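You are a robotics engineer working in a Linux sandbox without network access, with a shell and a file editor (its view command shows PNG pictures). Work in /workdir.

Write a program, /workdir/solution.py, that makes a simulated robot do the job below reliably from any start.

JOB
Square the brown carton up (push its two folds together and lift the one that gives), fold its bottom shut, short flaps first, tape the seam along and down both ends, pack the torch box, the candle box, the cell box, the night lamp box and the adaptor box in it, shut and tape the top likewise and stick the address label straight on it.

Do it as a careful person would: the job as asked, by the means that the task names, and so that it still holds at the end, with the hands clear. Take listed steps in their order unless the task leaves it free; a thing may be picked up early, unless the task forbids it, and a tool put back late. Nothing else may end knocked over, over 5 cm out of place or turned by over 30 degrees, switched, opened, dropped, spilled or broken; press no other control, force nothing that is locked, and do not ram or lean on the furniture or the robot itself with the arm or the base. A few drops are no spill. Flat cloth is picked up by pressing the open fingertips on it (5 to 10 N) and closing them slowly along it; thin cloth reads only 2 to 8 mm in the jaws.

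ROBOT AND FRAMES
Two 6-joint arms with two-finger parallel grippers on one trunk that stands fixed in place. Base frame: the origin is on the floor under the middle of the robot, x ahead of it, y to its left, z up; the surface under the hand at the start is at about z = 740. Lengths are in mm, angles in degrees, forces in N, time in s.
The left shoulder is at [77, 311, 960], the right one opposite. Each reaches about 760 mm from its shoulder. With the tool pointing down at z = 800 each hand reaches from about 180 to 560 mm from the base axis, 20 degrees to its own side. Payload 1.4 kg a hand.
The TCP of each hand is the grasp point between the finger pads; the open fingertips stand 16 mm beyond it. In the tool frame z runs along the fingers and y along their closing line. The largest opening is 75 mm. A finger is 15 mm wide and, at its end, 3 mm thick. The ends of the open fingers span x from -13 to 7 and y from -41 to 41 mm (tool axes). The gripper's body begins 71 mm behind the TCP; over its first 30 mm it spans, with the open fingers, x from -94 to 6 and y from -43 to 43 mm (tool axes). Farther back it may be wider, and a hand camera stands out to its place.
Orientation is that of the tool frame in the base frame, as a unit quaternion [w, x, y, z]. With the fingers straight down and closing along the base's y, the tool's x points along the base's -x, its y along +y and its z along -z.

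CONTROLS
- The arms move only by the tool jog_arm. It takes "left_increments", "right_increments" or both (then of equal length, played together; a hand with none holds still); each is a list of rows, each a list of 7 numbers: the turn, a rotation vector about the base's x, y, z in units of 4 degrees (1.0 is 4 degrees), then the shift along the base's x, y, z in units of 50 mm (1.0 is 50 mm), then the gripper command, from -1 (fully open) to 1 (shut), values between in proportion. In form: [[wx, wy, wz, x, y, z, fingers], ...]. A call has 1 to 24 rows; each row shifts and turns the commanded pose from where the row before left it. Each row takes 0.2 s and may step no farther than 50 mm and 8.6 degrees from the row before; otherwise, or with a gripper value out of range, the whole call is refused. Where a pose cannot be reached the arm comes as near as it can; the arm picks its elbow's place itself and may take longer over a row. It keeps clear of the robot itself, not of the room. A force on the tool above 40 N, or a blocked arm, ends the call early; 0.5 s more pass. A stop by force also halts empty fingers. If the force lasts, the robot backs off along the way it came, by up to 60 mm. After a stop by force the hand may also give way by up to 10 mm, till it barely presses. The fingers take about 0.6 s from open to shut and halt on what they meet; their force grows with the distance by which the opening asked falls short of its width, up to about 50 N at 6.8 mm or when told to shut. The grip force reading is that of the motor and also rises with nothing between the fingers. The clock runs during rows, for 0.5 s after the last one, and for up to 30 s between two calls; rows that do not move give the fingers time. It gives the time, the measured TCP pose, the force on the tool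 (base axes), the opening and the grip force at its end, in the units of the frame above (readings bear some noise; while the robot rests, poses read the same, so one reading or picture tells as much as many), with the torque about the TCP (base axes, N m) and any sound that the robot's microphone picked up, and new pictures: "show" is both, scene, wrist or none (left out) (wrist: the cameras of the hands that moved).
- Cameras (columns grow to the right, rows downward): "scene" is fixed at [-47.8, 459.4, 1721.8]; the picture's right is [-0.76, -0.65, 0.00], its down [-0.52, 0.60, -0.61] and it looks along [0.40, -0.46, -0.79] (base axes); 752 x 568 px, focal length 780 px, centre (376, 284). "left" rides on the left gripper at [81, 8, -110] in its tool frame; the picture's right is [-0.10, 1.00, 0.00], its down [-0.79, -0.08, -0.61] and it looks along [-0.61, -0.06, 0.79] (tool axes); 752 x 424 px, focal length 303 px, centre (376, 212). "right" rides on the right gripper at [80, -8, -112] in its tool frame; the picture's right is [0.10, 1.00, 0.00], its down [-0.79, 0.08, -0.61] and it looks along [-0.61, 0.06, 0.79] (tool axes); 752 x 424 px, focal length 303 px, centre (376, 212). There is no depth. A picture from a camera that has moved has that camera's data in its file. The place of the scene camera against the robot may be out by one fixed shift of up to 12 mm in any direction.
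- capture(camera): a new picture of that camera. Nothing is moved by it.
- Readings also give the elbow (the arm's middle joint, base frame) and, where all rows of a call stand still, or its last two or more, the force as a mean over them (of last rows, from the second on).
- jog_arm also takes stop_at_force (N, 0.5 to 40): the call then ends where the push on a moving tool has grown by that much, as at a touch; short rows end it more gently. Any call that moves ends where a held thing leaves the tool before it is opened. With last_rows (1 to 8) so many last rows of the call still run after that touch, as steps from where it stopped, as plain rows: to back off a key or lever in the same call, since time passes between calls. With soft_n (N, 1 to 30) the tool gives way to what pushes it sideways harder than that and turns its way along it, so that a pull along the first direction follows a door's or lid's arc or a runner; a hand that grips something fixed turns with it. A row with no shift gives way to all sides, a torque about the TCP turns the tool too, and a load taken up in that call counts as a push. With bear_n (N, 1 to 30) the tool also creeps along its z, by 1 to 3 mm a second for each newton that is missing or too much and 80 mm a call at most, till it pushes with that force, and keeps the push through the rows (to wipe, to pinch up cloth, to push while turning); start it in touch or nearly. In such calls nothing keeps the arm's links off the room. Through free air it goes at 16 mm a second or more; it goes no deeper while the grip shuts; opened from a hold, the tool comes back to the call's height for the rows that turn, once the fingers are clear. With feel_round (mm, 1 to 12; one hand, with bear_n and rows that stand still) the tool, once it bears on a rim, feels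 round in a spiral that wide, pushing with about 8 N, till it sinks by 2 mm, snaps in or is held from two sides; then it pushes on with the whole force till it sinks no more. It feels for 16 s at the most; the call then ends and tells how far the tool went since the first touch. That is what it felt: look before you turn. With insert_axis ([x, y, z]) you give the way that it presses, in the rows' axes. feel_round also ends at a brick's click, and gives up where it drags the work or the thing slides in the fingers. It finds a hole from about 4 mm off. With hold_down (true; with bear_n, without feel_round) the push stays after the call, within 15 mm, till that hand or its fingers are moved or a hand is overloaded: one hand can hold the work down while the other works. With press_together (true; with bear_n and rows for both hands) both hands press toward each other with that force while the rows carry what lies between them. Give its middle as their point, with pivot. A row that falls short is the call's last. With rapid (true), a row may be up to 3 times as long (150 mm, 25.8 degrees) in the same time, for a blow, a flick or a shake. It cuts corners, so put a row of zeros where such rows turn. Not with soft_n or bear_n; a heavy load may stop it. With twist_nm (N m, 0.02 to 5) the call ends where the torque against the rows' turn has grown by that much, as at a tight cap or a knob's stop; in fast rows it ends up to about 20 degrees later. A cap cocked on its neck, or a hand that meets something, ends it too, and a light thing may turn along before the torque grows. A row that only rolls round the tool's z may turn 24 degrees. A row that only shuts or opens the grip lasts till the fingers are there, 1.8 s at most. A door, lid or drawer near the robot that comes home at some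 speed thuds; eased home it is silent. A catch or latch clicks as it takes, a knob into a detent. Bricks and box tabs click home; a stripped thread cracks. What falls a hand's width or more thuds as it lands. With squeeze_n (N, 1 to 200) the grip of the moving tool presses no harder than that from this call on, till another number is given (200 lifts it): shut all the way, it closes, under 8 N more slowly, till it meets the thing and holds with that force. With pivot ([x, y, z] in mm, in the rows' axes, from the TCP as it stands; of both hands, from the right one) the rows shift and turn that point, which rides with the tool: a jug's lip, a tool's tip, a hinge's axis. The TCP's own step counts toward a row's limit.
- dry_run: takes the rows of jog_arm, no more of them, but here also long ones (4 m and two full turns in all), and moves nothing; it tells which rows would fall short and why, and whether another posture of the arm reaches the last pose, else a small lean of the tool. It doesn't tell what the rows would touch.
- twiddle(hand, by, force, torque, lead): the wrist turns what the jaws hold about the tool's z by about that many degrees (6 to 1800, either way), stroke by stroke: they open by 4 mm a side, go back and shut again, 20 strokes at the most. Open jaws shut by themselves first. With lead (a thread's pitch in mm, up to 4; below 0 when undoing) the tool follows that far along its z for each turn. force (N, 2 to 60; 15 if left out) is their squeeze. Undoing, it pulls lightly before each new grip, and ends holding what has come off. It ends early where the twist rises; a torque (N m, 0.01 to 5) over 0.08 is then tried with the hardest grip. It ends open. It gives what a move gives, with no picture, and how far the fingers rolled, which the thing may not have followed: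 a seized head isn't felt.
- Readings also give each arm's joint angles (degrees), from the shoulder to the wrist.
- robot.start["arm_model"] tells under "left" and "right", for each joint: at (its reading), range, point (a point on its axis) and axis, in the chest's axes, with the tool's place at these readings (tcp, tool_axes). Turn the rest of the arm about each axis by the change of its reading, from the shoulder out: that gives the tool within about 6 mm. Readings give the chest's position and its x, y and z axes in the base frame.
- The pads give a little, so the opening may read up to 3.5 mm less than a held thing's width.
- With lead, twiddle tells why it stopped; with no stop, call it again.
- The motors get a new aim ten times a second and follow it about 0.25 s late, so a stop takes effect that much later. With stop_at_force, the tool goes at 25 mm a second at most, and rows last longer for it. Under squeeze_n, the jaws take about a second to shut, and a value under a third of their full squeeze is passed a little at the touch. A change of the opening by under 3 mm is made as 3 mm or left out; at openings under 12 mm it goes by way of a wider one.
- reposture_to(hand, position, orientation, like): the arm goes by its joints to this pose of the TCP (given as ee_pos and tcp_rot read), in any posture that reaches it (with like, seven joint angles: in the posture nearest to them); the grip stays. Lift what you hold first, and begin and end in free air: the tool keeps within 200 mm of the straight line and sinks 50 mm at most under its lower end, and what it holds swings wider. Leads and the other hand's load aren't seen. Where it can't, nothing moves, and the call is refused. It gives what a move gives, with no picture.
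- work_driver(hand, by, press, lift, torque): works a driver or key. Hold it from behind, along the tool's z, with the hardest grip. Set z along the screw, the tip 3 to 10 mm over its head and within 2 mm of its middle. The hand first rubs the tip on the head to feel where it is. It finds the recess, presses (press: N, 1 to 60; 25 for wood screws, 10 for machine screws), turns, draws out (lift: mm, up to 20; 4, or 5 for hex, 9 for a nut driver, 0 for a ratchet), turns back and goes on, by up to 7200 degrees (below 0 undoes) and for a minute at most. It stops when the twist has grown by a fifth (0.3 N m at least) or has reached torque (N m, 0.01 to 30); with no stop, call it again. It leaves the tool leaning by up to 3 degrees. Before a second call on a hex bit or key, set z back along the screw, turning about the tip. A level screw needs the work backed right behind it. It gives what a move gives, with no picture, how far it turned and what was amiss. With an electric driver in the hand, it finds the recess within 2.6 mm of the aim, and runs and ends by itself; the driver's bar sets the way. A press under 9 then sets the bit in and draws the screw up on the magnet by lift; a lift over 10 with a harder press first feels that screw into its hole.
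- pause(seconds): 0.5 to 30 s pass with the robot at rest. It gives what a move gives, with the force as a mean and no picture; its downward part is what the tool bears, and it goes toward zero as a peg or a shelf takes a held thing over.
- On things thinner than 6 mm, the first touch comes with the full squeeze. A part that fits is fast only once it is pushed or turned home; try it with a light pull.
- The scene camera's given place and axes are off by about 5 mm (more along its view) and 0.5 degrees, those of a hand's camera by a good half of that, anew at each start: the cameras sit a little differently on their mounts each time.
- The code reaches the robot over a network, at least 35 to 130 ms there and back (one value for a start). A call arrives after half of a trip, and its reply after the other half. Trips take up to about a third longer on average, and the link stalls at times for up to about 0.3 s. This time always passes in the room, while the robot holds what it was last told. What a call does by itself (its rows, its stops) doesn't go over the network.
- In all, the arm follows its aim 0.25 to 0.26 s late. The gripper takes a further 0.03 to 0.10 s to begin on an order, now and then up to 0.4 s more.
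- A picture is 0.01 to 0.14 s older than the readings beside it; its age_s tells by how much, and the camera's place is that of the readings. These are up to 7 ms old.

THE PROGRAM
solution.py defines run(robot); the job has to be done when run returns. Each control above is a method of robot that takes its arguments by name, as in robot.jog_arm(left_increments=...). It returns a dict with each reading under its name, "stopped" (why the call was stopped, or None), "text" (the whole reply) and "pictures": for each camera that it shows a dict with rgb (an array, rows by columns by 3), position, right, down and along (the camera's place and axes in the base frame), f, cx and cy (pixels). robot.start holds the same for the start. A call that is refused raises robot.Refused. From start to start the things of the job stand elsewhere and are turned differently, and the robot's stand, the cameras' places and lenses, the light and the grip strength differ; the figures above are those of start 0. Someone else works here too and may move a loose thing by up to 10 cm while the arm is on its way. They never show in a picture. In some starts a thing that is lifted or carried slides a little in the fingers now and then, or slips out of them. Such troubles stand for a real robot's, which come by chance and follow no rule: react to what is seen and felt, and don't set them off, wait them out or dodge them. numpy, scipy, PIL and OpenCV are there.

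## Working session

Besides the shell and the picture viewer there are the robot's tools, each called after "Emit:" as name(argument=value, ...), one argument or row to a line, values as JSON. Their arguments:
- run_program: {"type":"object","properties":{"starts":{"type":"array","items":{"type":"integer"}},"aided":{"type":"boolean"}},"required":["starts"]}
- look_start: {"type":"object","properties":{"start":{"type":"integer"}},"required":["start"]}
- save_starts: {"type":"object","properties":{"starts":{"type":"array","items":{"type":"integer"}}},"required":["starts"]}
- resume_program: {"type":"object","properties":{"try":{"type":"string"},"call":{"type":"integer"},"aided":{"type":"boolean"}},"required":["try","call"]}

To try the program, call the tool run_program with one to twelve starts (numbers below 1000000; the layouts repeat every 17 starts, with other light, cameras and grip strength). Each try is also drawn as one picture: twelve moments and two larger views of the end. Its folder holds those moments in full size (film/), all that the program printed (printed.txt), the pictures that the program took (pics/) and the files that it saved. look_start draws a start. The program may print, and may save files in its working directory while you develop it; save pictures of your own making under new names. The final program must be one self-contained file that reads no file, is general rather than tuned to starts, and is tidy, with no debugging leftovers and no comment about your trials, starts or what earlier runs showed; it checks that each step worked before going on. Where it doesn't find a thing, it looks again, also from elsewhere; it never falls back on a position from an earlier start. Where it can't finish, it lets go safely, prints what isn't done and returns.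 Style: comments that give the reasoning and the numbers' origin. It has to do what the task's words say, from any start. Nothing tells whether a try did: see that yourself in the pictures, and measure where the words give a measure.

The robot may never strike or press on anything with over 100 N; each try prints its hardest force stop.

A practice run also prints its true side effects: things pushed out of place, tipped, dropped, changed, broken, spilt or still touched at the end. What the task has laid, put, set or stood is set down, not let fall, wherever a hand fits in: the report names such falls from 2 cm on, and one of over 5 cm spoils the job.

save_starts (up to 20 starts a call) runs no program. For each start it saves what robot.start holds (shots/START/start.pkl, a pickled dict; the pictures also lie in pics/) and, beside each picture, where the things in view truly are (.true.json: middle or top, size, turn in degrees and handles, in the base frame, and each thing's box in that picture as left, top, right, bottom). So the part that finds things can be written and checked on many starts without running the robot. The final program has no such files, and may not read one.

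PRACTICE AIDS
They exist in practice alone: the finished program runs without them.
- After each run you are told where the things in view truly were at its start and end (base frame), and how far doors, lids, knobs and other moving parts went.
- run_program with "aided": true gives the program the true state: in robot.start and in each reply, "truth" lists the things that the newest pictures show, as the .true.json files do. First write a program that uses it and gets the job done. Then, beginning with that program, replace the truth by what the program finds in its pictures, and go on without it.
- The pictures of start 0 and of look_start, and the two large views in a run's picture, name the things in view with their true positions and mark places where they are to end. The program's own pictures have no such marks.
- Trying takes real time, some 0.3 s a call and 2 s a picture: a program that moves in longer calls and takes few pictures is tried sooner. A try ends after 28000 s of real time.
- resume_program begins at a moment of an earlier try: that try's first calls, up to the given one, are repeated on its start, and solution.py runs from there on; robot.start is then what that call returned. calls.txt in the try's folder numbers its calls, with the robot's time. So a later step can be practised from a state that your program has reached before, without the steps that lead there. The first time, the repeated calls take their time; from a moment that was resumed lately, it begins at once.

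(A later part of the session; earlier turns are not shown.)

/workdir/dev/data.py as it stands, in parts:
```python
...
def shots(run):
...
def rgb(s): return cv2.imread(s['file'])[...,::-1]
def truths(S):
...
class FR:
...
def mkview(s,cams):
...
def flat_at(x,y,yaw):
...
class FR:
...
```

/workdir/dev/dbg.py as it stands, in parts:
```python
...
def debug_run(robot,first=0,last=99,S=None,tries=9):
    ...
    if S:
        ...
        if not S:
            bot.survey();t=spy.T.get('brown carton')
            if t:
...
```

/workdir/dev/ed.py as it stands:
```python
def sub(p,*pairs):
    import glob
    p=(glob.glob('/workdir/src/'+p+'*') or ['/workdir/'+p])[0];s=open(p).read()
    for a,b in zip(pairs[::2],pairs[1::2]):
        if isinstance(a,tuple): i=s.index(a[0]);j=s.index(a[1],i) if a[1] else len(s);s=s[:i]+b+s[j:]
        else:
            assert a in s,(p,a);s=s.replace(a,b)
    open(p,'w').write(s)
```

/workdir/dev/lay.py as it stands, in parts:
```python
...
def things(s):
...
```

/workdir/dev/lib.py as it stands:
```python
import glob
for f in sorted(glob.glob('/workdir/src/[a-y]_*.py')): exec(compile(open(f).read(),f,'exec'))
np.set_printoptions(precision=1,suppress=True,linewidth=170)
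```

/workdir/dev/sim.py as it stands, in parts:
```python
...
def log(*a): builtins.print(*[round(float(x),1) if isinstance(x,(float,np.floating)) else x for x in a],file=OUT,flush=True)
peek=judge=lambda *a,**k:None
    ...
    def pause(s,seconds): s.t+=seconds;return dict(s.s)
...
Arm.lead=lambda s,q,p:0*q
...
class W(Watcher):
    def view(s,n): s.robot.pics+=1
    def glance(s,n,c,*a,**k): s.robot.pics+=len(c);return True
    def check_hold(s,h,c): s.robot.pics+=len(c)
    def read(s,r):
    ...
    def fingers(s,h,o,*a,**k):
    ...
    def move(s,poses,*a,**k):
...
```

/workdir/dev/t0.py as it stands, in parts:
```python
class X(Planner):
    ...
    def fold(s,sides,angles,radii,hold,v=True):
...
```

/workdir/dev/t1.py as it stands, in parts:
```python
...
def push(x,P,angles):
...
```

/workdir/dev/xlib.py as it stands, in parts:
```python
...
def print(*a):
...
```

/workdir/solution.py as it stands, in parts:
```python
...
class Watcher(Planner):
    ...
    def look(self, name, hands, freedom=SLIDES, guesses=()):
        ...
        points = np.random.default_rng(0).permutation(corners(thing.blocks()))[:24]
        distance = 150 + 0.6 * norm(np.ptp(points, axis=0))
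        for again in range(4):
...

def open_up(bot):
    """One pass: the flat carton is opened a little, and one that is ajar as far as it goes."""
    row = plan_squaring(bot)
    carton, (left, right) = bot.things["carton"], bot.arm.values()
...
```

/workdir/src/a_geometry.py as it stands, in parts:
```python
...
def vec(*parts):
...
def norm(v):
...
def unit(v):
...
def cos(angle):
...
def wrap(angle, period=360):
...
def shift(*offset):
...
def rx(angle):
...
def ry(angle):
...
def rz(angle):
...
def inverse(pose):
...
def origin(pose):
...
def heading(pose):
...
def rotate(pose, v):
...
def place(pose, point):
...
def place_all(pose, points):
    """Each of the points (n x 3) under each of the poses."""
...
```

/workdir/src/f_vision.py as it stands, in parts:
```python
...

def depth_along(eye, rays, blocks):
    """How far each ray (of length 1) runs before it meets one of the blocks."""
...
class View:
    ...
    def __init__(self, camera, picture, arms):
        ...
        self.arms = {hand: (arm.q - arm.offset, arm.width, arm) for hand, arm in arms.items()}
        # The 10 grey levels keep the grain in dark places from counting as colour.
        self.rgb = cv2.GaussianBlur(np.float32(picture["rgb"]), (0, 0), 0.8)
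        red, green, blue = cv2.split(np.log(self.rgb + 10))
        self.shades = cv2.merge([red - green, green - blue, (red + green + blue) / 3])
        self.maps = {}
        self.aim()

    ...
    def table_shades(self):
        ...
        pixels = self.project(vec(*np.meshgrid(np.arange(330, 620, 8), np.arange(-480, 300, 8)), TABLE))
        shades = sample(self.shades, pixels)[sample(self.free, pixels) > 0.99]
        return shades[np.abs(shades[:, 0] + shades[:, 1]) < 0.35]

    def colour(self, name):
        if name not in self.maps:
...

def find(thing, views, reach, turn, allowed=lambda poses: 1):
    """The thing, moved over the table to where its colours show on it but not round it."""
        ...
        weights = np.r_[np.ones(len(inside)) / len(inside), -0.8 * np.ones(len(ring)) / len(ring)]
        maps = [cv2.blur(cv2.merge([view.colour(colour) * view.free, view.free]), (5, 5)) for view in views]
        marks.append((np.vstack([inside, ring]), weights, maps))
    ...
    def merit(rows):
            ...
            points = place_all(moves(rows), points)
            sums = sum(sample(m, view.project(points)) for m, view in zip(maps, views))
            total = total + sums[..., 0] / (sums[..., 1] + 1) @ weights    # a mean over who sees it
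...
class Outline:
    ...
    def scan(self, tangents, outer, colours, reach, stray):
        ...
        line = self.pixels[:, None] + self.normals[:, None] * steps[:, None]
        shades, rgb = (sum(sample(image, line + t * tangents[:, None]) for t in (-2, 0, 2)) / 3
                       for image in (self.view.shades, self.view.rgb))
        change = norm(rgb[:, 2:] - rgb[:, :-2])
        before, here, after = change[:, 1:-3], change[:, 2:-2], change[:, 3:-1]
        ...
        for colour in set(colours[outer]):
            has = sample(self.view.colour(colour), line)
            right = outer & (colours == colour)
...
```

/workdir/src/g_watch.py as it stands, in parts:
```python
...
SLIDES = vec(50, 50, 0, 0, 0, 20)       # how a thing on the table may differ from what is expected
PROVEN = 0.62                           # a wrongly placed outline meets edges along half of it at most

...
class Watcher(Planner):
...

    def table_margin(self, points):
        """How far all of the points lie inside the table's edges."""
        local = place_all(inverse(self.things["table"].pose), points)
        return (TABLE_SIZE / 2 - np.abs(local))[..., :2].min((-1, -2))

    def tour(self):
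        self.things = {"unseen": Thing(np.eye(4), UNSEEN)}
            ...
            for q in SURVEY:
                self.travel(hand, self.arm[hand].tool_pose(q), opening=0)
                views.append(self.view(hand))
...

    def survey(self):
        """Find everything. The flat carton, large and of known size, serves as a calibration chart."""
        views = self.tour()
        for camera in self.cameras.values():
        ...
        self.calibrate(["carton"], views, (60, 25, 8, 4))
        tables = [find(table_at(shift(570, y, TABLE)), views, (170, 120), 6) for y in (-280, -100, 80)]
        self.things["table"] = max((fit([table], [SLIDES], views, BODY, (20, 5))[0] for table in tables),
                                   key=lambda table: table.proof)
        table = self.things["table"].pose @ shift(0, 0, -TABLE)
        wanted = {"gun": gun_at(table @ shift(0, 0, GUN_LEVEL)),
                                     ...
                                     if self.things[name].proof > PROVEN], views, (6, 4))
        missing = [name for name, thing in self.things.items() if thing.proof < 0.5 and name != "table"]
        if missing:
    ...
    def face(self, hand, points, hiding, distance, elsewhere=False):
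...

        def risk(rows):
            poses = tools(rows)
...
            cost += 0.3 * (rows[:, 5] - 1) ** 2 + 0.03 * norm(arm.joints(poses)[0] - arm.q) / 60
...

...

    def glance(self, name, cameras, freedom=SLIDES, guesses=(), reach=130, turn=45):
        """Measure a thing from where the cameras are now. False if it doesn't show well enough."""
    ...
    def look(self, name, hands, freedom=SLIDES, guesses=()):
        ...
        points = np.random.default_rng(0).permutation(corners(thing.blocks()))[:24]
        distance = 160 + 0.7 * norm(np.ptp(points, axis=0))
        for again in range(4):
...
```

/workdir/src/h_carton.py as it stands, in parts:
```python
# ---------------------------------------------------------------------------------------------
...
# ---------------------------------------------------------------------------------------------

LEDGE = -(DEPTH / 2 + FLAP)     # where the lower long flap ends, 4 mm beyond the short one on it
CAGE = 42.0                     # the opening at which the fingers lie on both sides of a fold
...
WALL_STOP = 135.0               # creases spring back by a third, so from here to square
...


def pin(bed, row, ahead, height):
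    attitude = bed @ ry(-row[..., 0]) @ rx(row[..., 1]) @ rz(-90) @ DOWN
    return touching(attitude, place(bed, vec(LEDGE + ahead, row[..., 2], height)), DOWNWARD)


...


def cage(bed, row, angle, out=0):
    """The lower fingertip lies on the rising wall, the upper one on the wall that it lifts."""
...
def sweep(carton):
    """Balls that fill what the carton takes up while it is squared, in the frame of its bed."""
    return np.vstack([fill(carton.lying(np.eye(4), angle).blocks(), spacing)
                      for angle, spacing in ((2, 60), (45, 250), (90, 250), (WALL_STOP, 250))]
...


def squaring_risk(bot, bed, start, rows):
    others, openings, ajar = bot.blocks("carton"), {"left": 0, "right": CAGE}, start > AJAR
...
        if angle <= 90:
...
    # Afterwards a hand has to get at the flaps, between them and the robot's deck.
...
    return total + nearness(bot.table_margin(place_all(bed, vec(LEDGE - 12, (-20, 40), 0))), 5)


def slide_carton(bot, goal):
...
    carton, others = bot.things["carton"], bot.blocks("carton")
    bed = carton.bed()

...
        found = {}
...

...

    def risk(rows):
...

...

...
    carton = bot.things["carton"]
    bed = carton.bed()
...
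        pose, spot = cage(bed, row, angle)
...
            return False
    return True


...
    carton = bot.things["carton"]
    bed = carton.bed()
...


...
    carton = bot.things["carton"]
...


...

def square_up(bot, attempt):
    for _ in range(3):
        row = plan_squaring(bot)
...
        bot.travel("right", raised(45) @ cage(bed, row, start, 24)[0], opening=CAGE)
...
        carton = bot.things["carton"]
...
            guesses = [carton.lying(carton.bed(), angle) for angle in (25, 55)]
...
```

```bash
cd /workdir; cat > /tmp/e.py <<'E'
exec(open('/workdir/dev/ed.py').read())
sub('h_',('# Squaring the carton up.','def cage('),'''# Squaring the carton up. It lies flat on one long wall. The hands push its two folds together,
# and the right one lifts its fold as that gives. Dead flat, the folds are in line and only jam;
# so it is first opened a little with the left hand on the ledge that shows of the lower layer.
# A row is the left hand's (lean, tilt, place) and the right one's (lean, pitch, place).
# ---------------------------------------------------------------------------------------------

LEDGE = -(DEPTH / 2 + FLAP)     # where the lower long flap ends, 4 mm beyond the short one on it
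CAGE = 42.0                     # the opening at which the fingers lie on both sides of a fold
AJAR = 7.0                      # from this angle on, the folds give to a push
CRACKED = 36.0                  # any wider, and the upper layer meets the hand on the ledge
WALL_STOP = 135.0               # creases spring back by a third, so from here to square
# 20 N let the table's friction take the other hand's push. The tips' sloping end would slide off
# the ledge without a push ahead.
PINNING = vec(4, 0, -20)
SQUARING_BOUNDS = {False: ((17, -35, -20, 24, -10, -42), (24, 15, 35, 40, 45, 20)),     # flat
                   True: ((-15, -25, 0, 24, -10, -42), (45, 25, 0, 40, 45, 20))}        # ajar


def pin(bed, row, ahead, height):
    attitude = bed @ ry(-row[..., 0]) @ rx(row[..., 1]) @ rz(-90) @ DOWN
    return touching(attitude, place(bed, vec(LEDGE + ahead, row[..., 2], height)), DOWNWARD)


def chock(bed, row, angle, out=0, height=0):
    """Shut fingertips on the table, against the lower fold. They lean away as its wall rises."""
    attitude = bed @ rx(-max(0, angle - 52)) @ ry(-row[..., 0]) @ rz(row[..., 1]) @ DOWN
    return touching(attitude, place(bed, vec(row[..., 5], LENGTH / 2 + 9 + out, height)), DOWNWARD)


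''',
('def squaring_risk(','def pin_ledge('),'''def squaring_risk(bot, bed, start, rows):
    others, openings, ajar = bot.blocks("carton"), {"left": 0, "right": CAGE}, start > AJAR
    best, play = ((0, 0, 0, 35, 0, -15), (25, 25, 1, 6, 20, 25)) if ajar else (
        (17, 0, 20, 36, 0, -35), (2, 15, 20, 5, 20, 20))
    total = 0.02 * (((rows[:, :6] - best) / play) ** 2).sum(-1)
    for angle in (start, 50, 90, WALL_STOP) if ajar else (start, 25):
        tools = {"right": cage(bed, rows, angle, 22 * (angle == start))[0]}
        if angle <= 90:
            tools["left"] = (chock(bed, rows, angle) if ajar else pin(bed, rows, -12 * (angle == start), CARD))[0]
        walls = [(bed @ pose, half) for pose, half in bot.things["carton"].lying(np.eye(4), angle).blocks()]
        pushes = {"left": (PINNING / (1 + (ajar or angle == start)), vec(0, 0, TIP))}
        total = total + 0.7 * bot.risk(tools, openings, others, walls, alone=angle > 90, pushes=pushes)
    # Afterwards a hand has to get at the flaps, between them and the robot's deck.
    total = total + (not ajar) * nearness(place(bed, (LEDGE, 0, 0))[..., 0] - 242, 10)
    return total + nearness(bot.table_margin(place_all(bed, vec(LEDGE - 12, (-20, 40), 0))), 5)


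def slide_carton(bot, goal):
    """Draw the flat carton over the table with the fingertips of both hands pressed on it."""
    carton, others = bot.things["carton"], bot.blocks("carton")
    bed = carton.bed()

    def touches(rows, share):
        found = {}
        for hand, row in zip(HANDS, np.split(rows, 2, -1)):
            frame = between(bed, goal, share) @ shift(row[..., 0], -WIDTH / 2 - 120 * MIRROR[hand], 3 * CARD)
            found[hand] = touching(frame @ rz(row[..., 1]) @ ry(-row[..., 2]) @ DOWN, origin(frame), DOWNWARD, 40)
        return found

    def tools(rows, share, height=0):
        return {hand: raised(height) @ pose for hand, (pose, _) in touches(rows, share).items()}

    def risk(rows):
        return (sum(bot.risk(tools(rows, share), 40, others) for share in (0, 1))
                + 0.03 * ((rows / ((50, 200, 20) * 2)) ** 2).sum(-1))

    rows = choose(risk, (-40, -110, -10) * 2, (90, 110, 35) * 2, "slide the carton", 500, 9)
    for hand, tool in tools(rows, 0, 30).items():
        bot.travel(hand, tool, opening=40)
    ways = {hand: unit(origin(tools(rows, 1)[hand] - tools(rows, 0)[hand])) for hand in HANDS}
    for share, force in ((0, 0), (0, 8), (0.5, 8), (1, 8), (1, 3)):
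        drag = 0.4 * (share > 0)    # the friction of card on the table
        bot.move(tools(rows, share), {hand: (force * (DOWNWARD + drag * ways[hand]), spot)
                                      for hand, (_, spot) in touches(rows, share).items()}, 60)
    bot.move(tools(rows, 1, 40), speed=150)
    bot.things["carton"] = carton.lying(goal, carton.corner)


def plan_squaring(bot):
    """The hands' row for the carton where it lies, after sliding it if they have no room there."""
    for bearable in (0.5, 0.9, 1.5, None):
        carton = bot.look("carton", HANDS, carton_freedom(8, 0, 0))
        bed, (low, high) = carton.bed(), SQUARING_BOUNDS[carton.corner > AJAR]

        def beds(rows):
            return bed @ shift(rows[..., 6], rows[..., 7], 0) @ rz(rows[..., 8])

        def risk(rows):
            return (squaring_risk(bot, beds(rows), 2, rows) + 0.05 * norm(rows[:, 6:] / (60, 60, 15))
                    + crowding(bot, move_balls(beds(rows), sweep(carton))))

        here = partial(squaring_risk, bot, bed, carton.corner)
        if carton.corner > AJAR:
            break
        stay = not bearable or least(here, low, high)[0] + crowding(bot, move_balls(bed, sweep(carton))) < bearable
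        goal = bed if stay else beds(choose(risk, low + (-140, -140, -30), high + (140, 140, 30), "square up", 600, 10))
        # Boxes are easier to get at now than when the carton stands next to them.
        make_room(bot, np.vstack([move_balls(goal, sweep(carton)), work_place(bot, Carton(np.eye(4)))[1]]))
        if stay:
            break
        slide_carton(bot, goal)
    return choose(here, low, high, "square up")


''',
('def open_up(','def square_up('),'''def raise_fold(bot, row, angles, inward, left_hand=None):
    """Lift the caged fold through these angles, while the left hand does what `left_hand` gives
    for each: a pose and a push. False if the fold has slipped from the fingers."""
    carton = bot.things["carton"]
    bed = carton.bed()
    for angle in angles:
        pose, spot = cage(bed, row, angle)
        # 2.5 N along the arc bend the creases; the push down the wall keeps the fold in the fingers.
        poses, pushes = {"right": pose}, {"right": (rotate(bed @ rx(-angle), (0, inward(angle), 2.5)), spot)}
        if left_hand:
            poses["left"], pushes["left"] = left_hand(angle)
        done = bot.move(poses, pushes, 50)
        bot.things["carton"] = carton.lying(bed, angle)
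        astray = rotate(inverse(bed @ rx(-angle)), place(bot.arm["right"].pose, spot) - place(pose, spot))
        log("  ", angle, astray, place(inverse(bed) @ bot.arm["left"].pose, (0, 0, TIP))); peek(bot)  # DEBUG
        if astray[1] > 18 or not done:
            return False
    return True


def meet_fold(bot, row, push):
    carton = bot.things["carton"]
    bed = carton.bed()
    bot.move({"right": raised(6) @ cage(bed, row, carton.corner, 22)[0]})
    for out in (20, 0):
        pose, spot = cage(bed, row, carton.corner, out)
        bot.move({"right": pose}, {"right": (rotate(bed, push * (1, out == 0, 1)), spot)}, 50)


def leave_fold(bot, row, kept):
    """Let the walls spring back to the share of their angle that they keep, and take the hand off."""
    carton = bot.things["carton"]
    bed, rest = carton.bed(), kept * carton.corner
    bot.move({"right": [cage(bed, row, angle, 6)[0] for angle in np.linspace(carton.corner, rest - 4, 5)[1:]]
              + [raised(up) @ cage(bed, row, rest - 4, out)[0] for out, up in ((25, 0), (42, 3), (48, 25))]})
    bot.things["carton"] = carton.lying(bed, rest)


def crack_open(bot, row):
    bed = bot.things["carton"].bed()
    ahead = pin_ledge(bot, bed, row)
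    pose, spot = pin(bed, row, ahead, CARD)
    bot.move({"left": pose}, {"left": (rotate(bed, PINNING), spot)}, 60)
    meet_fold(bot, row, vec(0, 3.5, -3))    # along the table, for the fold is only 5 mm off it
    if raise_fold(bot, row, (13, 25, CRACKED), lambda angle: 2.5):
        bot.wait(5)
    leave_fold(bot, row, 0.38)
    bot.move({"left": [pin(bed, row, ahead - 2, 8)[0], pin(bed, row, -15, 16)[0], pin(bed, row, -22, 70)[0]]})


def push_open(bot, row):
    bed, start = bot.things["carton"].bed(), bot.things["carton"].corner

    def inward(angle):      # the push has to point below the other fold, or the carton only tips
        return np.interp(angle, (25, 45), (9, 6))

    def chocking(angle):
        pose, spot = chock(bed, row, angle)
        return pose, (rotate(bed, (0, -0.6 * inward(angle) * cos(angle), -10)), spot)

    bot.settle({"left": chock(bed, row, start, 0, 6)[0]}, 2)
    bot.press("left", chock(bed, row, start), 10)
    meet_fold(bot, row, vec(0, 4, 0))
    steps = np.linspace(start, 92, int(abs(92 - start) / 13) + 2)[1:]
    upright = raise_fold(bot, row, steps, inward, chocking)
    # From here on the right hand presses the carton on the table, and the left one makes way.
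    angle = bot.things["carton"].corner
    bot.move({"left": [chock(bed, row, angle, 6, 8)[0], chock(bed, row, angle, 25, 50)[0]]})
    bot.rest("left")
    if upright and raise_fold(bot, row, (107, 122, WALL_STOP), inward):
        bot.wait(5)
    leave_fold(bot, row, 0.64)


''',
'''        open_up(bot)
        carton = bot.things["carton"]
        if carton.corner > 60:''','''        row = plan_squaring(bot)
        bed, start = bot.things["carton"].bed(), bot.things["carton"].corner
        bot.travel("right", raised(45) @ cage(bed, row, start, 24)[0], opening=CAGE)
        bot.travel("left", (chock(bed, row, start, 8, 45) if start > AJAR else pin(bed, row, -18, 30))[0], opening=0)
        (push_open if start > AJAR else crack_open)(bot, row)
        carton = bot.things["carton"]
        if carton.corner > 70:''',
'''    return np.vstack([fill(carton.lying(np.eye(4), angle).blocks(), spacing)
                      for angle, spacing in ((2, 60), (45, 250), (90, 250), (WALL_STOP, 250))])''',
'''    return np.vstack([fill(carton.lying(np.eye(4), angle).blocks(), spacing)
                      for angle, spacing in ((2, 60), (45, 250), (90, 250), (WALL_STOP, 250))]
                     + [vec(np.linspace(LEDGE, -LEDGE, 7), LENGTH / 2 + 25, 35, 15)])    # the leaning wall's foot''')
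sub('g_',('        def risk(rows):\n            poses = tools(rows)','    def glance('),'''        def risk(rows):
            poses = tools(rows)
            sight = unit(middle - origin(poses @ mount))
            # Seen aslant and from the hand's own side, walls and flaps show their height.
            cost = 2 * (1 - self.in_sight(hand, poses, 0, points, hiding))
            cost += norm(sight - unit(vec(0.45, 0.5 * MIRROR[hand], -0.75))) ** 2
            cost += 0.3 * (rows[:, 5] - 1) ** 2 + 0.03 * norm(arm.joints(poses)[0] - arm.q) / 60
            cost += elsewhere * np.exp(-norm(origin(poses @ mount) - eye) / 100)
            return 0.15 * cost + self.risk({hand: poses}, 0, blocks, margin=25)

        row = choose(risk, (-70, -10, -110, -0.8, -0.55, 0.7), (70, 80, 110, 0.8, 0.1, 1.4), "look", 300, 6)
        log("  view", hand, "%.2f" % self.in_sight(hand, tools(row), 0, points, hiding), origin(tools(row) @ mount) - middle, arm.joints(tools(row))[0].round())  # DEBUG
        self.travel(hand, tools(row), opening=0)

''','distance = 150 + 0.6 * norm','distance = 160 + 0.7 * norm')
E
python /tmp/e.py; sed -i 's/def pin_ledge(b,bed,row).*/def pin_ledge(b,bed,row): b.move({"left":pin(bed,row,0,4)[0]});return 0/' dev/sim.py; export OMP_NUM_THREADS=1 OPENBLAS_NUM_THREADS=1; time timeout 550 python dev/sim.py 5,1,16,0 --to 2; cat /tmp/sim_5.txt; cat dev/v5.py
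```

```text
5 ok sim 97s calls 49 pics 12 cpu 6s
16 ok sim 124s calls 60 pics 14 cpu 11s
1 ok sim 154s calls 78 pics 19 cpu 20s
0 ok sim 155s calls 78 pics 19 cpu 16s 
     !! IK carry_carton 295 left [36.8 50.1 13.8 77.4 94.9 -9.1] -11.0
== 0 squaring the carton t=0 cpu=0
  view left 1.00 [-211.7  237.4  341.9] [ 28.  -5. 103.  63.  90.  13.]
  view right 1.00 [-216.4 -265.7  414.1] [ 40. -25. 111.  60. 126. -33.]
  plan stand the carton [435.4 -15.7 -33.8] risk 0.03
  plan square up [ 17.   -2.4  22.5  34.2  16.5 -40. ] risk 0.04
   13 [ 0. -0. -0.] [-125.    21.8    3.7]
   25 [-0.  0.  0.] [-125.    21.8    3.7]
   36.0 [-0.  0. -0.] [-125.    21.8    3.7]
  view left 1.00 [-217.9  252.2  353.9] [ 54. -11. 109.  60. 125. -15.]
  view right 1.00 [-223.9 -257.9  339. ] [ 36. -24. 120.  55. 117. -22.]
  plan square up [  9.8  -7.5   0.   34.5   2.8 -15.6] risk 0.01
   24.9 [-0. -0.  0.] [-12.4 118.6   0.5]
   36.1 [-0.  0. -0.] [-12.4 118.6   0.5]
   47.2 [-0.  0. -0.] [-12.4 118.6   0.5]
   58.4 [0. 0. 0.] [-12.2 118.3   0.6]
   69.6 [ 0.  0. -0.] [-12.1 117.8   0.9]
   80.8 [0. 0. 0.] [-12.  117.3   1.2]
   92.0 [ 0. -0.  0.] [-12.  117.    1.7]
   107 [0. 0. 0.] [-71.7 342.9 337.7]
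   122 [-0. -0. -0.] [-71.7 342.9 337.7]
   135.0 [ 0. -0.  0.] [-71.7 342.9 337.7]
  view left 1.00 [-178.5  216.4  277.5] [ 24.   1. 101.  62.  87.  -1.]
  view right 1.00 [-221.3 -226.8  279. ] [ 11.  -3. 113.  65.  73.  24.]
== 1 standing it up t=74 cpu=3
  plan stand the carton [435.7 -13.8 -33.9] risk 0.04
  plan carry the carton [-49.1 -30.6   0.7  21.9  22. ] risk 0.10
  by left 1
  view left 1.00 [-208.7  252.3  382.9] [ 64. -14.  89.  62. 131. -48.]
  view right 1.00 [-181.4 -219.3  291. ] [ 38. -12.  99.  62. 111. -35.]
exec(open('/workdir/dev/lib.py').read());exec(open('/workdir/dev/data.py').read())
from multiprocessing import Pool
def one(r):
    t0=time.time();S,T,cams,V=survey_views(r);w=Watcher(FR(S[0]['last']));w.cameras=cams;w.tour=lambda:V;o=[r[9:]]
    try: w.survey()
    except Trouble as e: o.append(str(e))
    TH=w.things;t=T['brown carton'];G=flat_at(*t['centre'][:2],t['yaw']+90).pose@inverse(TH['carton'].pose)
    for n in list(TH)[1:]:
        P=G@TH[n].pose;t=T.get({'gun':'red tape gun','feeder':'address label'}.get(n,n),dict(centre=(0,0,0),yaw=0))
        p=place(P,(93.3,17.5,0)) if n=='gun' else origin(P);e=(p-t['centre'])[:2]
        o.append('|%s %s %.0f %.2f'%(n[:3],np.round(e).astype(int) if norm(e)>4 else '',wrap(heading(P)-t['yaw'],180 if n in BOXES else 90),TH[n].proof))
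    o.append(str(origin(TH['table'].pose)[:2].round()))
    pickle.dump((TH,{n:k.errors for n,k in cams.items()}),open(f'/tmp/{r}.pkl','wb'))
    return ' '.join(o)+' %.0fs'%(time.time()-t0)
print('\n'.join(Pool(2).map(one,R40)))
real	0m34.409s
user	0m52.405s
sys	0m0.684s
```

```bash
cd /workdir; export OMP_NUM_THREADS=1 OPENBLAS_NUM_THREADS=1; sed -n 40,80p dev/data.py | cut -c1-220; cat > dev/v8.py <<'E'
"""replay the survey of debug runs: python dev/v8.py 42.1 42.5 ..."""
exec(open('/workdir/dev/lib.py').read());exec(open('/workdir/dev/data.py').read())
from multiprocessing import Pool
import sys
Motion.anchor=lambda *a:None
def one(r):
    t0=time.time();S=shots('%03d_start%s'%(int(r.split('.')[0]),r.split('.')[1]))[:19];T=truths(S)
    for s in S: s['last']['text']=''
    w=Watcher(FR(S[0]['last']));V=[mkview(s,w.cameras) for s in S];w.tour=lambda *a:V;o=[r]
    for v in V: v.arms={h:(q,wd,w.arm[h]) for h,(q,wd,_) in v.arms.items()}
    try: w.survey()
    except Trouble as e: o.append(str(e))
    TH=w.things;t=T['brown carton'];G=flat_at(*t['centre'][:2],t['yaw']+90).pose@inverse(TH['carton'].pose);o.append('%.2f %s'%(TH['carton'].proof,origin(G).round()))
    for n in list(TH)[1:]:
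        P=G@TH[n].pose;t=T.get({'gun':'red tape gun','feeder':'address label'}.get(n,n),dict(centre=(0,0,0),yaw=0))
        p=place(P,(93.3,17.5,0)) if n=='gun' else origin(P);e=(p-t['centre'])[:2]
        o.append('|%s %s %.0f %.2f'%(n[:3],np.round(e).astype(int) if norm(e)>4 else '',wrap(heading(P)-t['yaw'],180 if n in BOXES else 90),TH[n].proof))
    globals().update(locals());return ' '.join(o)+' %.0fs'%(time.time()-t0)
if __name__=='__main__': print('\n'.join(Pool(2).map(one,sys.argv[1:],1)))
E
python dev/v8.py 42.1 42.1 42.5 42.14; python dev/pic.py 4 0.42 42.1:5,7,9,11,13,15,17,19,21,24,26,28,30,32,34,36,38,40,43
```

```text
    cv2.imwrite(out,np.vstack([np.hstack(ims[i:i+cols]) for i in range(0,len(ims),cols)]))
ON=vec(50,50,0,0,0,20);ONC=np.r_[ON,[0]*9]
def survey_views(r):
    S=shots(r);T=truths(S);S=[S[0]]+[S[1+12*k+i] for k in (0,1) for i in (0,1,2,3,4,7,8,9,10)]
    cams={n:Camera(n) for n in CAMERA_ERRORS};V=[mkview(s,cams) for s in S]
    for c in cams.values(): c.grey=np.median(np.vstack([v.table_shades() for v in V if v.camera is c]),0)
    return S,T,cams,V
def surveyed(r):
    S,T,cams,V=survey_views(r);TH,E=pickle.load(open(f'/tmp/{r}.pkl','rb'))
    for n,k in cams.items(): k.errors=E[n]
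    for v in V: v.aim()
    return S,T,cams,V,TH
def wire(im,v,blocks,scale=1,col=(0,255,0),off=(0,0)):
    for b in blocks:
        P=np.int32(np.round(((v.project(corners([b]))+.5)*scale-.5-off)*16))
        for i in range(8):
            for k in (1,2,4):
                if not i&k: cv2.line(im,P[i].tolist(),P[i|k].tolist(),col,1,cv2.LINE_AA,4)
def closeups(V,S,pt,size,px,blocks=(),n=99):
    o=[]
    for v,s in zip(V,S):
        p=v.project(np.array([pt]))[0];z=place(inverse(v.pose),pt)[2]
        if z>50 and 40<p[0]<712 and 30<p[1]<v.free.shape[0]-30 and v.free[int(p[1]),int(p[0])]:
            k=px/(size*v.focal/z);off=(p+.5)*k-px/2;im=cv2.warpAffine(cv2.imread(s['file']),np.array([[k,0,(k-1)/2-off[0]],[0,k,(k-1)/2-off[1]]]),(px,px),flags=cv2.INTER_CUBIC)
            im=np.uint8(255*(im/255.)**.7);wire(im,v,blocks,k,off=off);o.append((z,im))
    return [im for z,im in sorted(o,key=lambda a:a[0])[:n]]
def sheet(ims,cols,out='/tmp/m.png'):
    ims=list(ims)
    while len(ims)%cols: ims.append(ims[0]*0)
    cv2.imwrite(out,np.vstack([np.hstack(ims[i:i+cols]) for i in range(0,len(ims),cols)]))
Motion_anchor=Motion.anchor
class FR:
    class Refused(Exception): pass
    def __init__(s,last): s.start=dict(last,text='')
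    def reposture_to(s,**k): return s.start
42.1 not found: gun, torch box 0.96 [-2.  2.  0.] |tab [766 -38] 0 0.42 |gun [59 44] -19 0.28 |fee  1 0.84 |boa [689 166] -2 0.86 |tor [ 499 -381] 20 0.50 |can [350 -15] -82 0.61 |cel  0 0.92 |nig  0 0.91 |ada  -1 0.92 18s
42.1 not found: gun, torch box 0.96 [-2.  2.  0.] |tab [766 -38] 0 0.42 |gun [59 44] -19 0.28 |fee  1 0.84 |boa [689 166] -2 0.86 |tor [ 499 -381] 20 0.50 |can [350 -15] -82 0.61 |cel  0 0.92 |nig  0 0.91 |ada  -1 0.92 19s
42.5 0.96 [-5. -0.  0.] |tab [583 -41] 0 0.72 |gun  0 0.97 |fee  0 0.84 |boa [777 119] 0 0.92 |tor  -1 0.95 |can  0 0.84 |cel  -1 0.92 |nig  0 0.91 |ada  0 0.88 15s
42.14 0.97 [-4.  1.  0.] |tab [ 636 -193] 0 0.67 |gun  -0 0.97 |fee  0 0.89 |boa [820 -17] -3 0.94 |tor  -0 0.94 |can  0 0.81 |cel  -0 0.89 |nig  0 0.95 |ada  -0 0.86 14s
```

View /tmp/m.png

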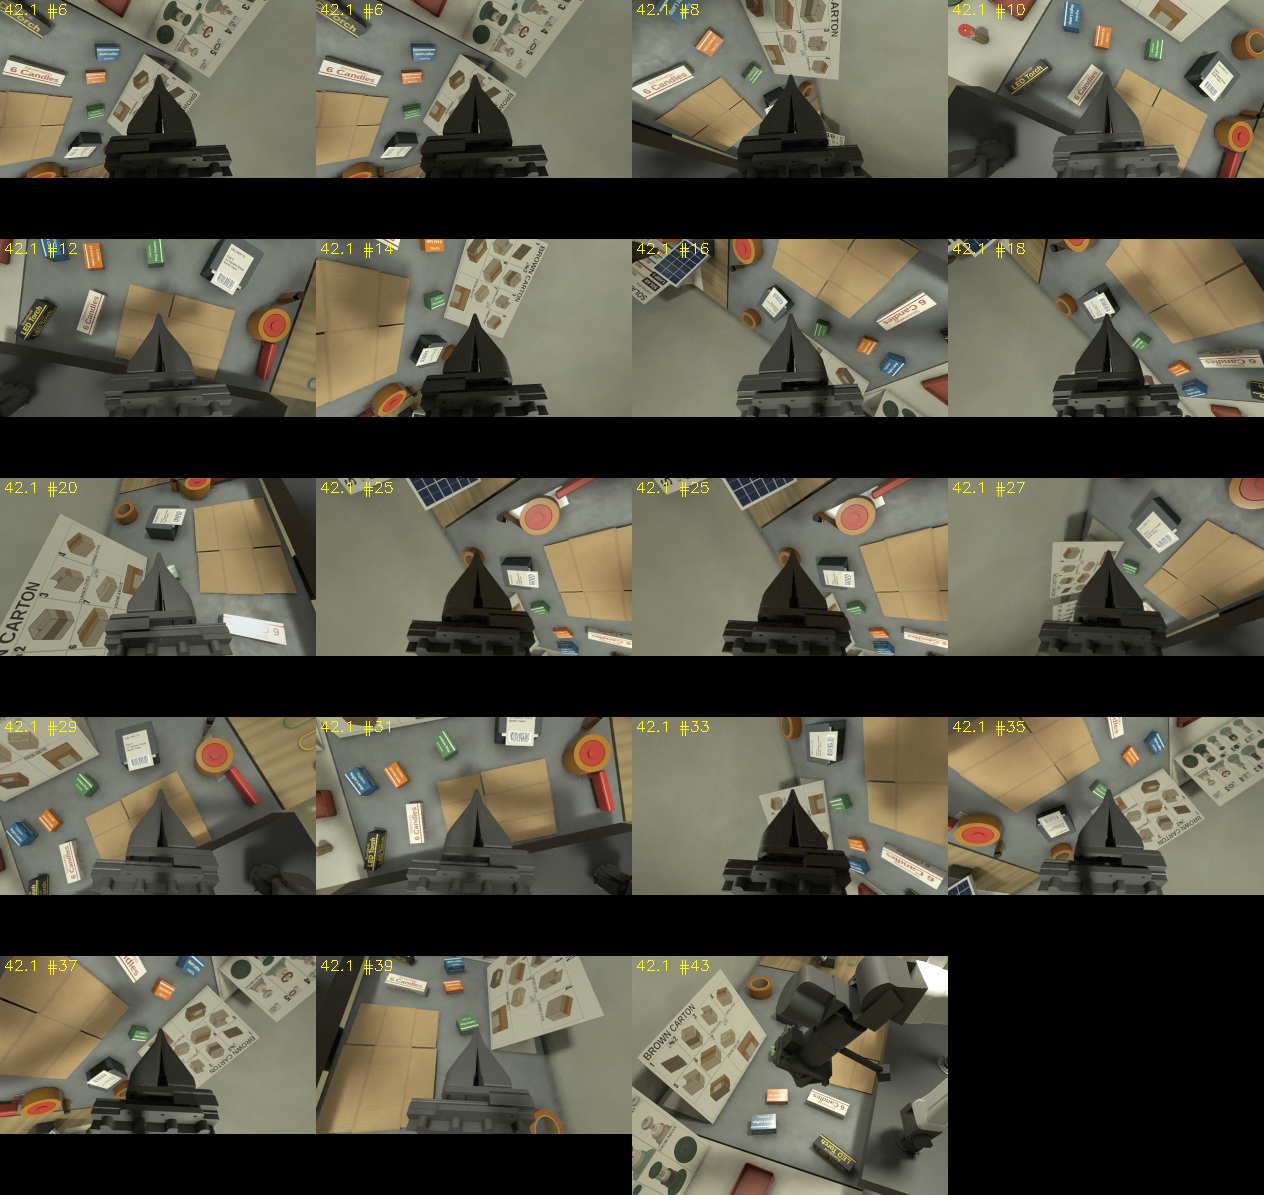

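```bash
cd /workdir; export OMP_NUM_THREADS=1 OPENBLAS_NUM_THREADS=1; cat > /tmp/e.py <<'E'
exec(open('/workdir/dev/ed.py').read())
sub('g_','PROVEN = 0.62                           # a wrongly placed outline meets edges along half of it at most',
'PROVEN = 0.7                            # a wrongly placed outline meets edges along 0.6 of it at most',
'    def tour(self):','    def tour(self, again):',
'tool_pose(q), opening=0)','tool_pose(q + again * vec(-8, -3, -2, 0, -8, 0)), opening=0)',
'    def survey(self):','    def survey(self, attempt=0):','self.tour()','self.tour(attempt)',
('        tables = [find(','        table = self.things["table"].pose @'),'''        self.find_table(views)
''',
'    def survey(','''    def find_table(self, views):
        """The wall behind it is grey too and the deck may hide its front, so its edges decide."""
        points = corners(self.things["carton"].blocks())

        def under_carton(poses):
            return self.table_margin(points, poses) > -20

        def best(tables):
            return max((fit([table], [SLIDES], views, BODY, (20, 5))[0] for table in tables), key=lambda t: t.proof)

        table = best(find(table_at(shift(570, y, TABLE)), views, (170, 120), 6, under_carton) for y in (-280, -100, 80))
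        self.things["table"] = best(table.but(pose=table.pose @ shift(x, 0, 0)) for x in (-70, -35, 0, 35))

    def survey(''',
'def table_margin(self, points):','def table_margin(self, points, pose=None):','inverse(self.things["table"].pose), points)','inverse(self.things["table"].pose if pose is None else pose), points)',
'thing.proof < 0.5 and','thing.proof < PROVEN and')
sub('z_','bot.survey()','perform(bot, Watcher.survey, 3)')
E
python /tmp/e.py; sed -i 's/w.tour=lambda:V/w.tour=lambda *a:V/' dev/v5.py; sed -i 's/bot.survey();t=/perform(bot,Watcher.survey,3);t=/' dev/dbg.py; python dev/build.py debug --to 5 --tries 2; (python dev/v8.py 42.1 42.16; python dev/v5.py) > /tmp/v.txt 2>&1 &
```

```text
(no output)
```

Emit:
run_program(
  starts=[5,14,16,1],
  aided=true,
)

```text
start 5: the simulator could not run this start; take another

start 14: the simulator could not run this start; take another

start 16: the simulator could not run this start; take another

start 1: the simulator could not run this start; take another
```

```bash
cd /workdir; ls -dt runs/* | head -6; ls runs/044* 2>/dev/null | head; cat /tmp/v.txt; python -c "import solution; print('imports', solution.run)"; df -h /workdir /tmp | cat; du -sh runs; free -g | head -2
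```

```text
runs/044_start5
runs/044_start1
runs/044_start14
runs/044_start16
runs/043_start0
runs/043_start5
runs/044_start1:
glances.pkl
out.txt
pics
printed.txt
shots.pkl
solution.py
state_0.pkl

runs/044_start14:
42.1 0.96 [-4.  1.  0.] |tab [478 -42] 0 0.60 |gun  0 0.99 |fee  0 0.85 |boa [688 163] -2 0.86 |tor  0 0.86 |can  -0 0.86 |cel  0 0.90 |nig  0 0.90 |ada  -1 0.93 18s
42.16 0.99 [-13.  -1.   0.] |tab [ 683 -197] -0 0.74 |gun  1 0.98 |fee  1 0.93 |boa [878 -35] -0 0.93 |tor  0 0.96 |can  -0 0.87 |cel  -0 0.93 |nig  0 0.95 |ada  -0 0.97 17s
imports <function run at 0x7f0ce0df9da0>
Filesystem      Size  Used Avail Use% Mounted on
/dev/vda        252G  3.2G   78G   4% /
/dev/vda        252G  3.2G   78G   4% /
1.1G	runs
               total        used        free      shared  buff/cache   available
Mem:               3           1           1           0           0           2
```

```bash
cd /workdir; for s in 5 14 16 1; do echo "--- $s"; ls -la --time-style=full-iso runs/044_start$s | tail -n +4 | awk '{print $5,$7,$9}' | tr '\n' ';'; echo; cat runs/044_start$s/printed.txt | tail -3; tail -n +11 runs/044_start$s/out.txt | cut -c1-200 | tail -25; done; ps aux --sort=-%cpu | head -5 | cut -c1-150; cat /tmp/v.txt | tail -n +3
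```

```text
--- 5
4096 02:18:53.179072862 .link;12648 01:48:18.103607085 glances.pkl;1281 02:18:53.159072358 out.txt;4096 02:18:51.603072293 pics;0 01:45:51.014988755 printed.txt;82800 01:48:19.602995022 shots.pkl;118768 01:45:50.637067999 solution.py;12648 01:48:04.568055084 state_0.pkl;
   see #43 adaptor box 0.88 [611.  52. 760.] 79.7 err [0. 0. 0.] 0.0 tilt 0
== 0 squaring the carton call 43 t=62 cpu=25
  view left 1.00 [-180.1  220.6  312.1] [ 27.   5. 102.  58.  85.  11.]
  view right 1.00 [-234.5 -305.8  423.5] [ 42. -42. 119.  57. 122. -48.]
   see #48 carton 0.95 [415. -43. 746.] -90.3 c 1.7 [0. 0. 0. 0.] err [ 0. -1. -0.] | [410, 35, 742] yaw -90.0 tilt 0 lw=2 rw=2
  plan stand the carton [435.9 -14.5 -34. ] risk 0.03
  plan square up [ 17.1  -2.7  21.   34.8  18.1 -39.5] risk 0.04
--- 14
4096 02:18:58.231072572 .link;12648 01:48:17.175775461 glances.pkl;1419 02:18:58.216238545 out.txt;4096 02:18:51.591072292 pics;0 01:45:51.358988769 printed.txt;82356 01:48:18.714994985 shots.pkl;118768 01:45:51.036776445 solution.py;12648 01:48:03.830994357 state_0.pkl;
   see #43 adaptor box 0.86 [ 627. -156.  760.] -36.0 err [1. 1. 0.] -0.3 tilt 0
== 0 squaring the carton call 43 t=61 cpu=25
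  view left 1.00 [-216.8  250.3  312.4] [48. 17. 88. 56. 86. 35.]
  view right 1.00 [-213.4 -216.4  311.9] [-20.  -4. 110.  62.  80. -36.]
   see #48 carton 0.92 [ 424. -219.  746.] -75.7 c 1.5 [0. 0. 0. 0.] err [-1. -2. -0.] | [402, -146, 742] yaw -76.0 tilt 0 lw=2
  plan square up [ 18.2  -0.8  10.1  33.3   9.7 -25.8  35.5 -31.7 -21. ] risk 0.16
  plan stand the carton [478.8 -22.7 -30.8] risk 0.44
     why | | | | | | | |
  plan reach the cell box [  1.6  10.7  -0.5  -0.2 492.9 197.   58.8] risk 0.07
  by left 0
--- 16
4096 02:18:52.203072318 .link;12648 01:48:14.873990635 glances.pkl;1376 02:18:52.155641620 out.txt;4096 02:18:51.615072293 pics;0 01:45:51.105388804 printed.txt;83171 01:48:16.346994885 shots.pkl;118768 01:45:50.734653959 solution.py;12648 01:48:02.990656815 state_0.pkl;
   see #43 adaptor box 0.96 [704. -37. 760.] 78.4 err [0. 1. 0.] -0.4 tilt 0
== 0 squaring the carton call 43 t=63 cpu=25
  view left 1.00 [-218.3  233.8  291.6] [38. 33. 67. 56. 87. 21.]
  view right 1.00 [-217.3 -246.2  262.6] [-15.  14. 102.  48.  84. -30.]
   see #48 carton 0.95 [ 521. -191.  746.] -90.1 c 2.0 [0. 0. 0. 0.] err [-2.  0. -0.] | [510, -115, 742] yaw -90.0 tilt 0 lw=2 rw=2
  plan stand the carton [517.  -15.7 -32.7] risk 0.48
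     why | | | | | | | |
  plan reach the adaptor box [ -7.4  48.8  10.   -1.2 477.  188.5 -25.3] risk 0.49
     why risk150:188 | | | | |
  by right 90
--- 1
4096 02:19:02.233511898 .link;12648 01:48:17.983241059 glances.pkl;1445 02:19:02.225719663 out.txt;4096 02:18:51.591072292 pics;0 01:45:51.546988777 printed.txt;80974 01:48:20.350995054 shots.pkl;118768 01:45:51.223417878 solution.py;12648 01:48:05.884550355 state_0.pkl;
   see #43 adaptor box 0.91 [518.  33. 760.] 18.5 err [ 0. -1.  0.] -0.7 tilt 0
== 0 squaring the carton call 43 t=63 cpu=25
  view left 1.00 [-185.6  242.4  330.6] [ 47. -17. 118.  60.  87.  32.]
  view right 0.96 [-148.2 -218.8  318. ] [ 17. -20. 124.  67.  94.  -4.]
   see #48 carton 0.83 [286. -85. 744.] -91.3 c 0.7 [0. 0. 0. 0.] err [-1. -0. -0.] | [285, -4, 742] yaw -91.0 tilt 0 lw=2 rw=2
  plan square up [ 17.    0.2  20.5  35.7 -10.  -25.9 126.2  89.5 -18.1] risk 0.63
     why | | | |
  plan stand the carton [403.6  18.9 -18.1] risk 0.59
     why crowding4:9 | | | | | | | |
  plan reach the candle box [ -3.7   0.    2.4   2.8 372.8 342.8  60. ] risk 0.33
  by left 0
USER       PID %CPU %MEM    VSZ   RSS TTY      STAT START   TIME COMMAND
root        51  0.6  0.0      0     0 ?        S     2026   5:39 [kswapd0]
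```

```bash
cd /workdir; pkill -u "$(id -u)" -f 'dev/v5[.]py'; export OMP_NUM_THREADS=1 OPENBLAS_NUM_THREADS=1
cat > /tmp/e.py <<'E'
exec(open('/workdir/dev/ed.py').read())
sub('f_',('        # The 10 grey levels keep','        self.aim()'),'''        self.rgb = cv2.GaussianBlur(np.float32(picture["rgb"]), (0, 0), 0.8)
''',
'def depth_along(','''def shades_of(rgb):
    """What COLOURS goes by. The 10 grey levels keep the grain in dark places from counting."""
    return np.log(rgb + 10) @ np.float32([[1, 0, 1 / 3], [-1, 1, 1 / 3], [0, -1, 1 / 3]])


def depth_along(''',
'shades = sample(self.shades, pixels)[','shades = shades_of(sample(self.rgb, pixels))[',
('    def colour(self, name):','def find('),'''    def colour(self, name, rgb):
        return COLOURS[name](*np.moveaxis(shades_of(rgb) - np.float32(self.camera.grey), -1, 0))

    def map_of(self, colour):
        """At half size: where the colour shows, and where anything but the robot does."""
        free = self.free[::2, ::2]
        return cv2.blur(np.dstack([self.colour(colour, self.rgb[::2, ::2]) * free, free]), (3, 3))


''',
'[cv2.blur(cv2.merge([view.colour(colour) * view.free, view.free]), (5, 5)) for view in views]','[view.map_of(colour) for view in views]',
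'sample(m, view.project(points)) for','sample(m, view.project(points) / 2) for',
'''        shades, rgb = (sum(sample(image, line + t * tangents[:, None]) for t in (-2, 0, 2)) / 3
                       for image in (self.view.shades, self.view.rgb))
''','''        rgb = sum(sample(self.view.rgb, line + t * tangents[:, None]) for t in (-2, 0, 2)) / 3
        shades = shades_of(rgb)
''','sample(self.view.colour(colour), line)','self.view.colour(colour, rgb)')
E
python /tmp/e.py; python - <<'E'
import resource,sys
__name__='x'
exec(open('/workdir/dev/v8.py').read())
print(one('42.1'),resource.getrusage(0).ru_maxrss/1e3)
E
timeout 400 python dev/v5.py
```

```text
Traceback (most recent call last):
  File "<stdin>", line 4, in <module>
  File "<string>", line 9, in one
  File "<string>", line 23, in mkview
  File "/workdir/src/f_vision.py", line 72, in __init__
    self.aim()
    ~~~~~~~~^^
  File "/workdir/src/f_vision.py", line 84, in aim
    self.free = np.ones(self.shades.shape[:2], np.float32)
                        ^^^^^^^^^^^
AttributeError: 'View' object has no attribute 'shades'
multiprocessing.pool.RemoteTraceback: 
"""
Traceback (most recent call last):
  File "/workdir/dev/v5.py", line 4, in one
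    t0=time.time();S,T,cams,V=survey_views(r);w=Watcher(FR(S[0]['last']));w.cameras=cams;w.tour=lambda *a:V;o=[r[9:]]
                              ~~~~~~~~~~~~^^^
  File "<string>", line 44, in survey_views
  File "<string>", line 23, in mkview
  File "/workdir/src/f_vision.py", line 72, in __init__
    self.aim()
    ~~~~~~~~^^
  File "/workdir/src/f_vision.py", line 84, in aim
    self.free = np.ones(self.shades.shape[:2], np.float32)
                        ^^^^^^^^^^^
AttributeError: 'View' object has no attribute 'shades'
"""

The above exception was the direct cause of the following exception:

Traceback (most recent call last):
  File "/workdir/dev/v5.py", line 15, in <module>
    print('\n'.join(Pool(2).map(one,R40)))
                    ~~~~~~~~~~~^^^^^^^^^
AttributeError: 'View' object has no attribute 'shades'
```

```bash
cd /workdir; export OMP_NUM_THREADS=1 OPENBLAS_NUM_THREADS=1; sed -i 's/np.ones(self.shades.shape\[:2\]/np.ones(self.rgb.shape[:2]/' src/f_vision.py; python - <<'E' 2>&1 | tail -5
import resource,sys
__name__='x'
exec(open('/workdir/dev/v8.py').read())
print(one('42.1'),resource.getrusage(0).ru_maxrss/1e3)
E
timeout 400 python dev/v5.py 2>&1 | tail -12
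```

```text
42.1 0.96 [-3.  1.  0.] |tab [478 -42] 0 0.60 |gun  0 0.99 |fee  0 0.84 |boa [688 163] -2 0.86 |tor  0 0.86 |can  -0 0.87 |cel  0 0.90 |nig  0 0.90 |ada  -1 0.93 15s 235.46
0 |tab [ 535 -147] -1 0.66 |gun  -1 0.99 |fee [-4 -3] -1 0.90 |boa [705  50] 6 0.94 |tor  -1 0.90 |can  -0 0.81 |cel  0 0.94 |nig  -1 0.93 |ada  -0 0.93 [ 537. -146.] 14s
1 |tab [478 -46] -0 0.61 |gun  0 0.97 |fee  1 0.84 |boa [689 159] -3 0.87 |tor  0 0.86 |can  -0 0.88 |cel  0 0.93 |nig  0 0.92 |ada  -1 0.94 [481. -51.] 17s
2 |tab [584 -93] 0 0.69 |gun  0 0.97 |fee  1 0.91 |boa [792 115] 0 0.97 |tor  0 0.93 |can  1 0.77 |cel  0 0.95 |nig  0 0.90 |ada  0 0.90 [582. -93.] 15s
3 |tab [581 -94] -1 0.71 |gun  1 0.98 |fee  1 0.86 |boa [780  52] -0 0.95 |tor  -0 0.91 |can  -0 0.84 |cel  -1 0.96 |nig  -0 0.93 |ada  1 0.92 [587. -96.] 15s
4 |tab [534 -90] -0 0.70 |gun  -0 0.98 |fee  0 0.86 |boa [740 110] 2 0.94 |tor  -1 0.97 |can  0 0.92 |cel  -0 0.96 |nig  -0 0.97 |ada  -1 0.96 [533. -97.] 15s
6 |tab [ 536 -144] -0 0.60 |gun  -0 0.98 |fee  -0 0.82 |boa [708  30] 4 0.90 |tor  -0 0.95 |can  -1 0.83 |cel [5 0] -1 0.96 |nig  -0 0.96 |ada  -1 0.95 [ 538. -135.] 15s
7 |tab [ 632 -246] 0 0.75 |gun  1 0.97 |fee  1 0.91 |boa [839 -78] 2 0.97 |tor  0 0.98 |can  -0 0.86 |cel  0 0.91 |nig  1 0.96 |ada  0 0.95 [ 636. -247.] 15s
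8 |tab [584 -42] -0 0.68 |gun  0 0.97 |fee  -1 0.89 |boa [780 136] -4 0.95 |tor  -1 0.94 |can  -0 0.88 |cel  -0 0.94 |nig  -1 0.98 |ada  -0 0.95 [584. -42.] 14s
9 |tab [ 532 -192] 0 0.70 |gun  0 0.99 |fee  0 0.90 |boa [726 -26] 0 0.94 |tor  0 0.88 |can  -0 0.83 |cel  -0 0.94 |nig  -0 0.96 |ada  0 0.96 [ 530. -192.] 15s
10 not found: board |tab [ 405 -144] 0 0.70 |gun [4 2] 1 0.98 |fee  1 0.90 |boa [355 340] 1 0.48 |tor  -1 0.91 |can  0 0.85 |cel  0 0.95 |nig [-2  3] 1 0.91 |ada  1 0.94 [ 406. -143.] 18s
11 |tab [634 -95] -0 0.75 |gun  1 0.97 |fee  1 0.89 |boa [828  68] 0 0.95 |tor  -0 0.95 |can  0 0.86 |cel  -0 0.94 |nig  -0 0.90 |ada  1 0.94 [635. -92.] 16s
13 |tab [ 633 -138] 1 0.77 |gun  1 0.98 |fee  1 0.94 |boa [817  52] -1 0.97 |tor  -0 0.96 |can  1 0.88 |cel  0 0.95 |nig  -0 0.94 |ada  -0 0.94 [ 623. -143.] 17s
```

```bash
cd /workdir; export OMP_NUM_THREADS=1 OPENBLAS_NUM_THREADS=1; cat > /tmp/e.py <<'E'
exec(open('/workdir/dev/ed.py').read())
sub('g_','''        self.things["table"] = best(table.but(pose=table.pose @ shift(x, 0, 0)) for x in (-70, -35, 0, 35))''',
'''        poses = table.pose @ shift(np.arange(-420, 421, 35), 0, 0)
        self.things["table"] = best([table] + [table.but(pose=pose) for pose in poses if under_carton(pose)])''',
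'The wall behind it is grey too and the deck may hide its front, so its edges decide.','The wall behind it and the floor before it are greyish too, so its edges decide.')
E
python /tmp/e.py; timeout 400 python dev/v5.py 2>&1 | cut -c1-50; python dev/build.py debug --to 5 --tries 2
```

```text
0 |tab [ 535 -147] -1 0.66 |gun  -1 0.99 |fee [-4 
1 |tab [266 -41] -1 0.63 |gun  0 0.97 |fee  1 0.84
2 |tab [584 -93] 0 0.69 |gun  0 0.97 |fee  1 0.91 
3 not found: board |tab [359 -92] -1 0.73 |gun  1 
4 |tab [534 -90] -0 0.70 |gun  -0 0.98 |fee  0 0.8
6 |tab [ 536 -144] -0 0.60 |gun  -0 0.98 |fee  -0 
7 |tab [ 632 -246] 0 0.75 |gun  1 0.97 |fee  1 0.9
8 |tab [583 -42] -0 0.68 |gun  0 0.97 |fee  -1 0.8
9 not found: board |tab [ 305 -194] 0 0.73 |gun  0
10 not found: board |tab [ 405 -145] 0 0.70 |gun [
11 |tab [634 -97] -0 0.76 |gun  1 0.97 |fee  1 0.8
13 |tab [ 633 -138] 1 0.77 |gun  1 0.98 |fee  1 0.
```

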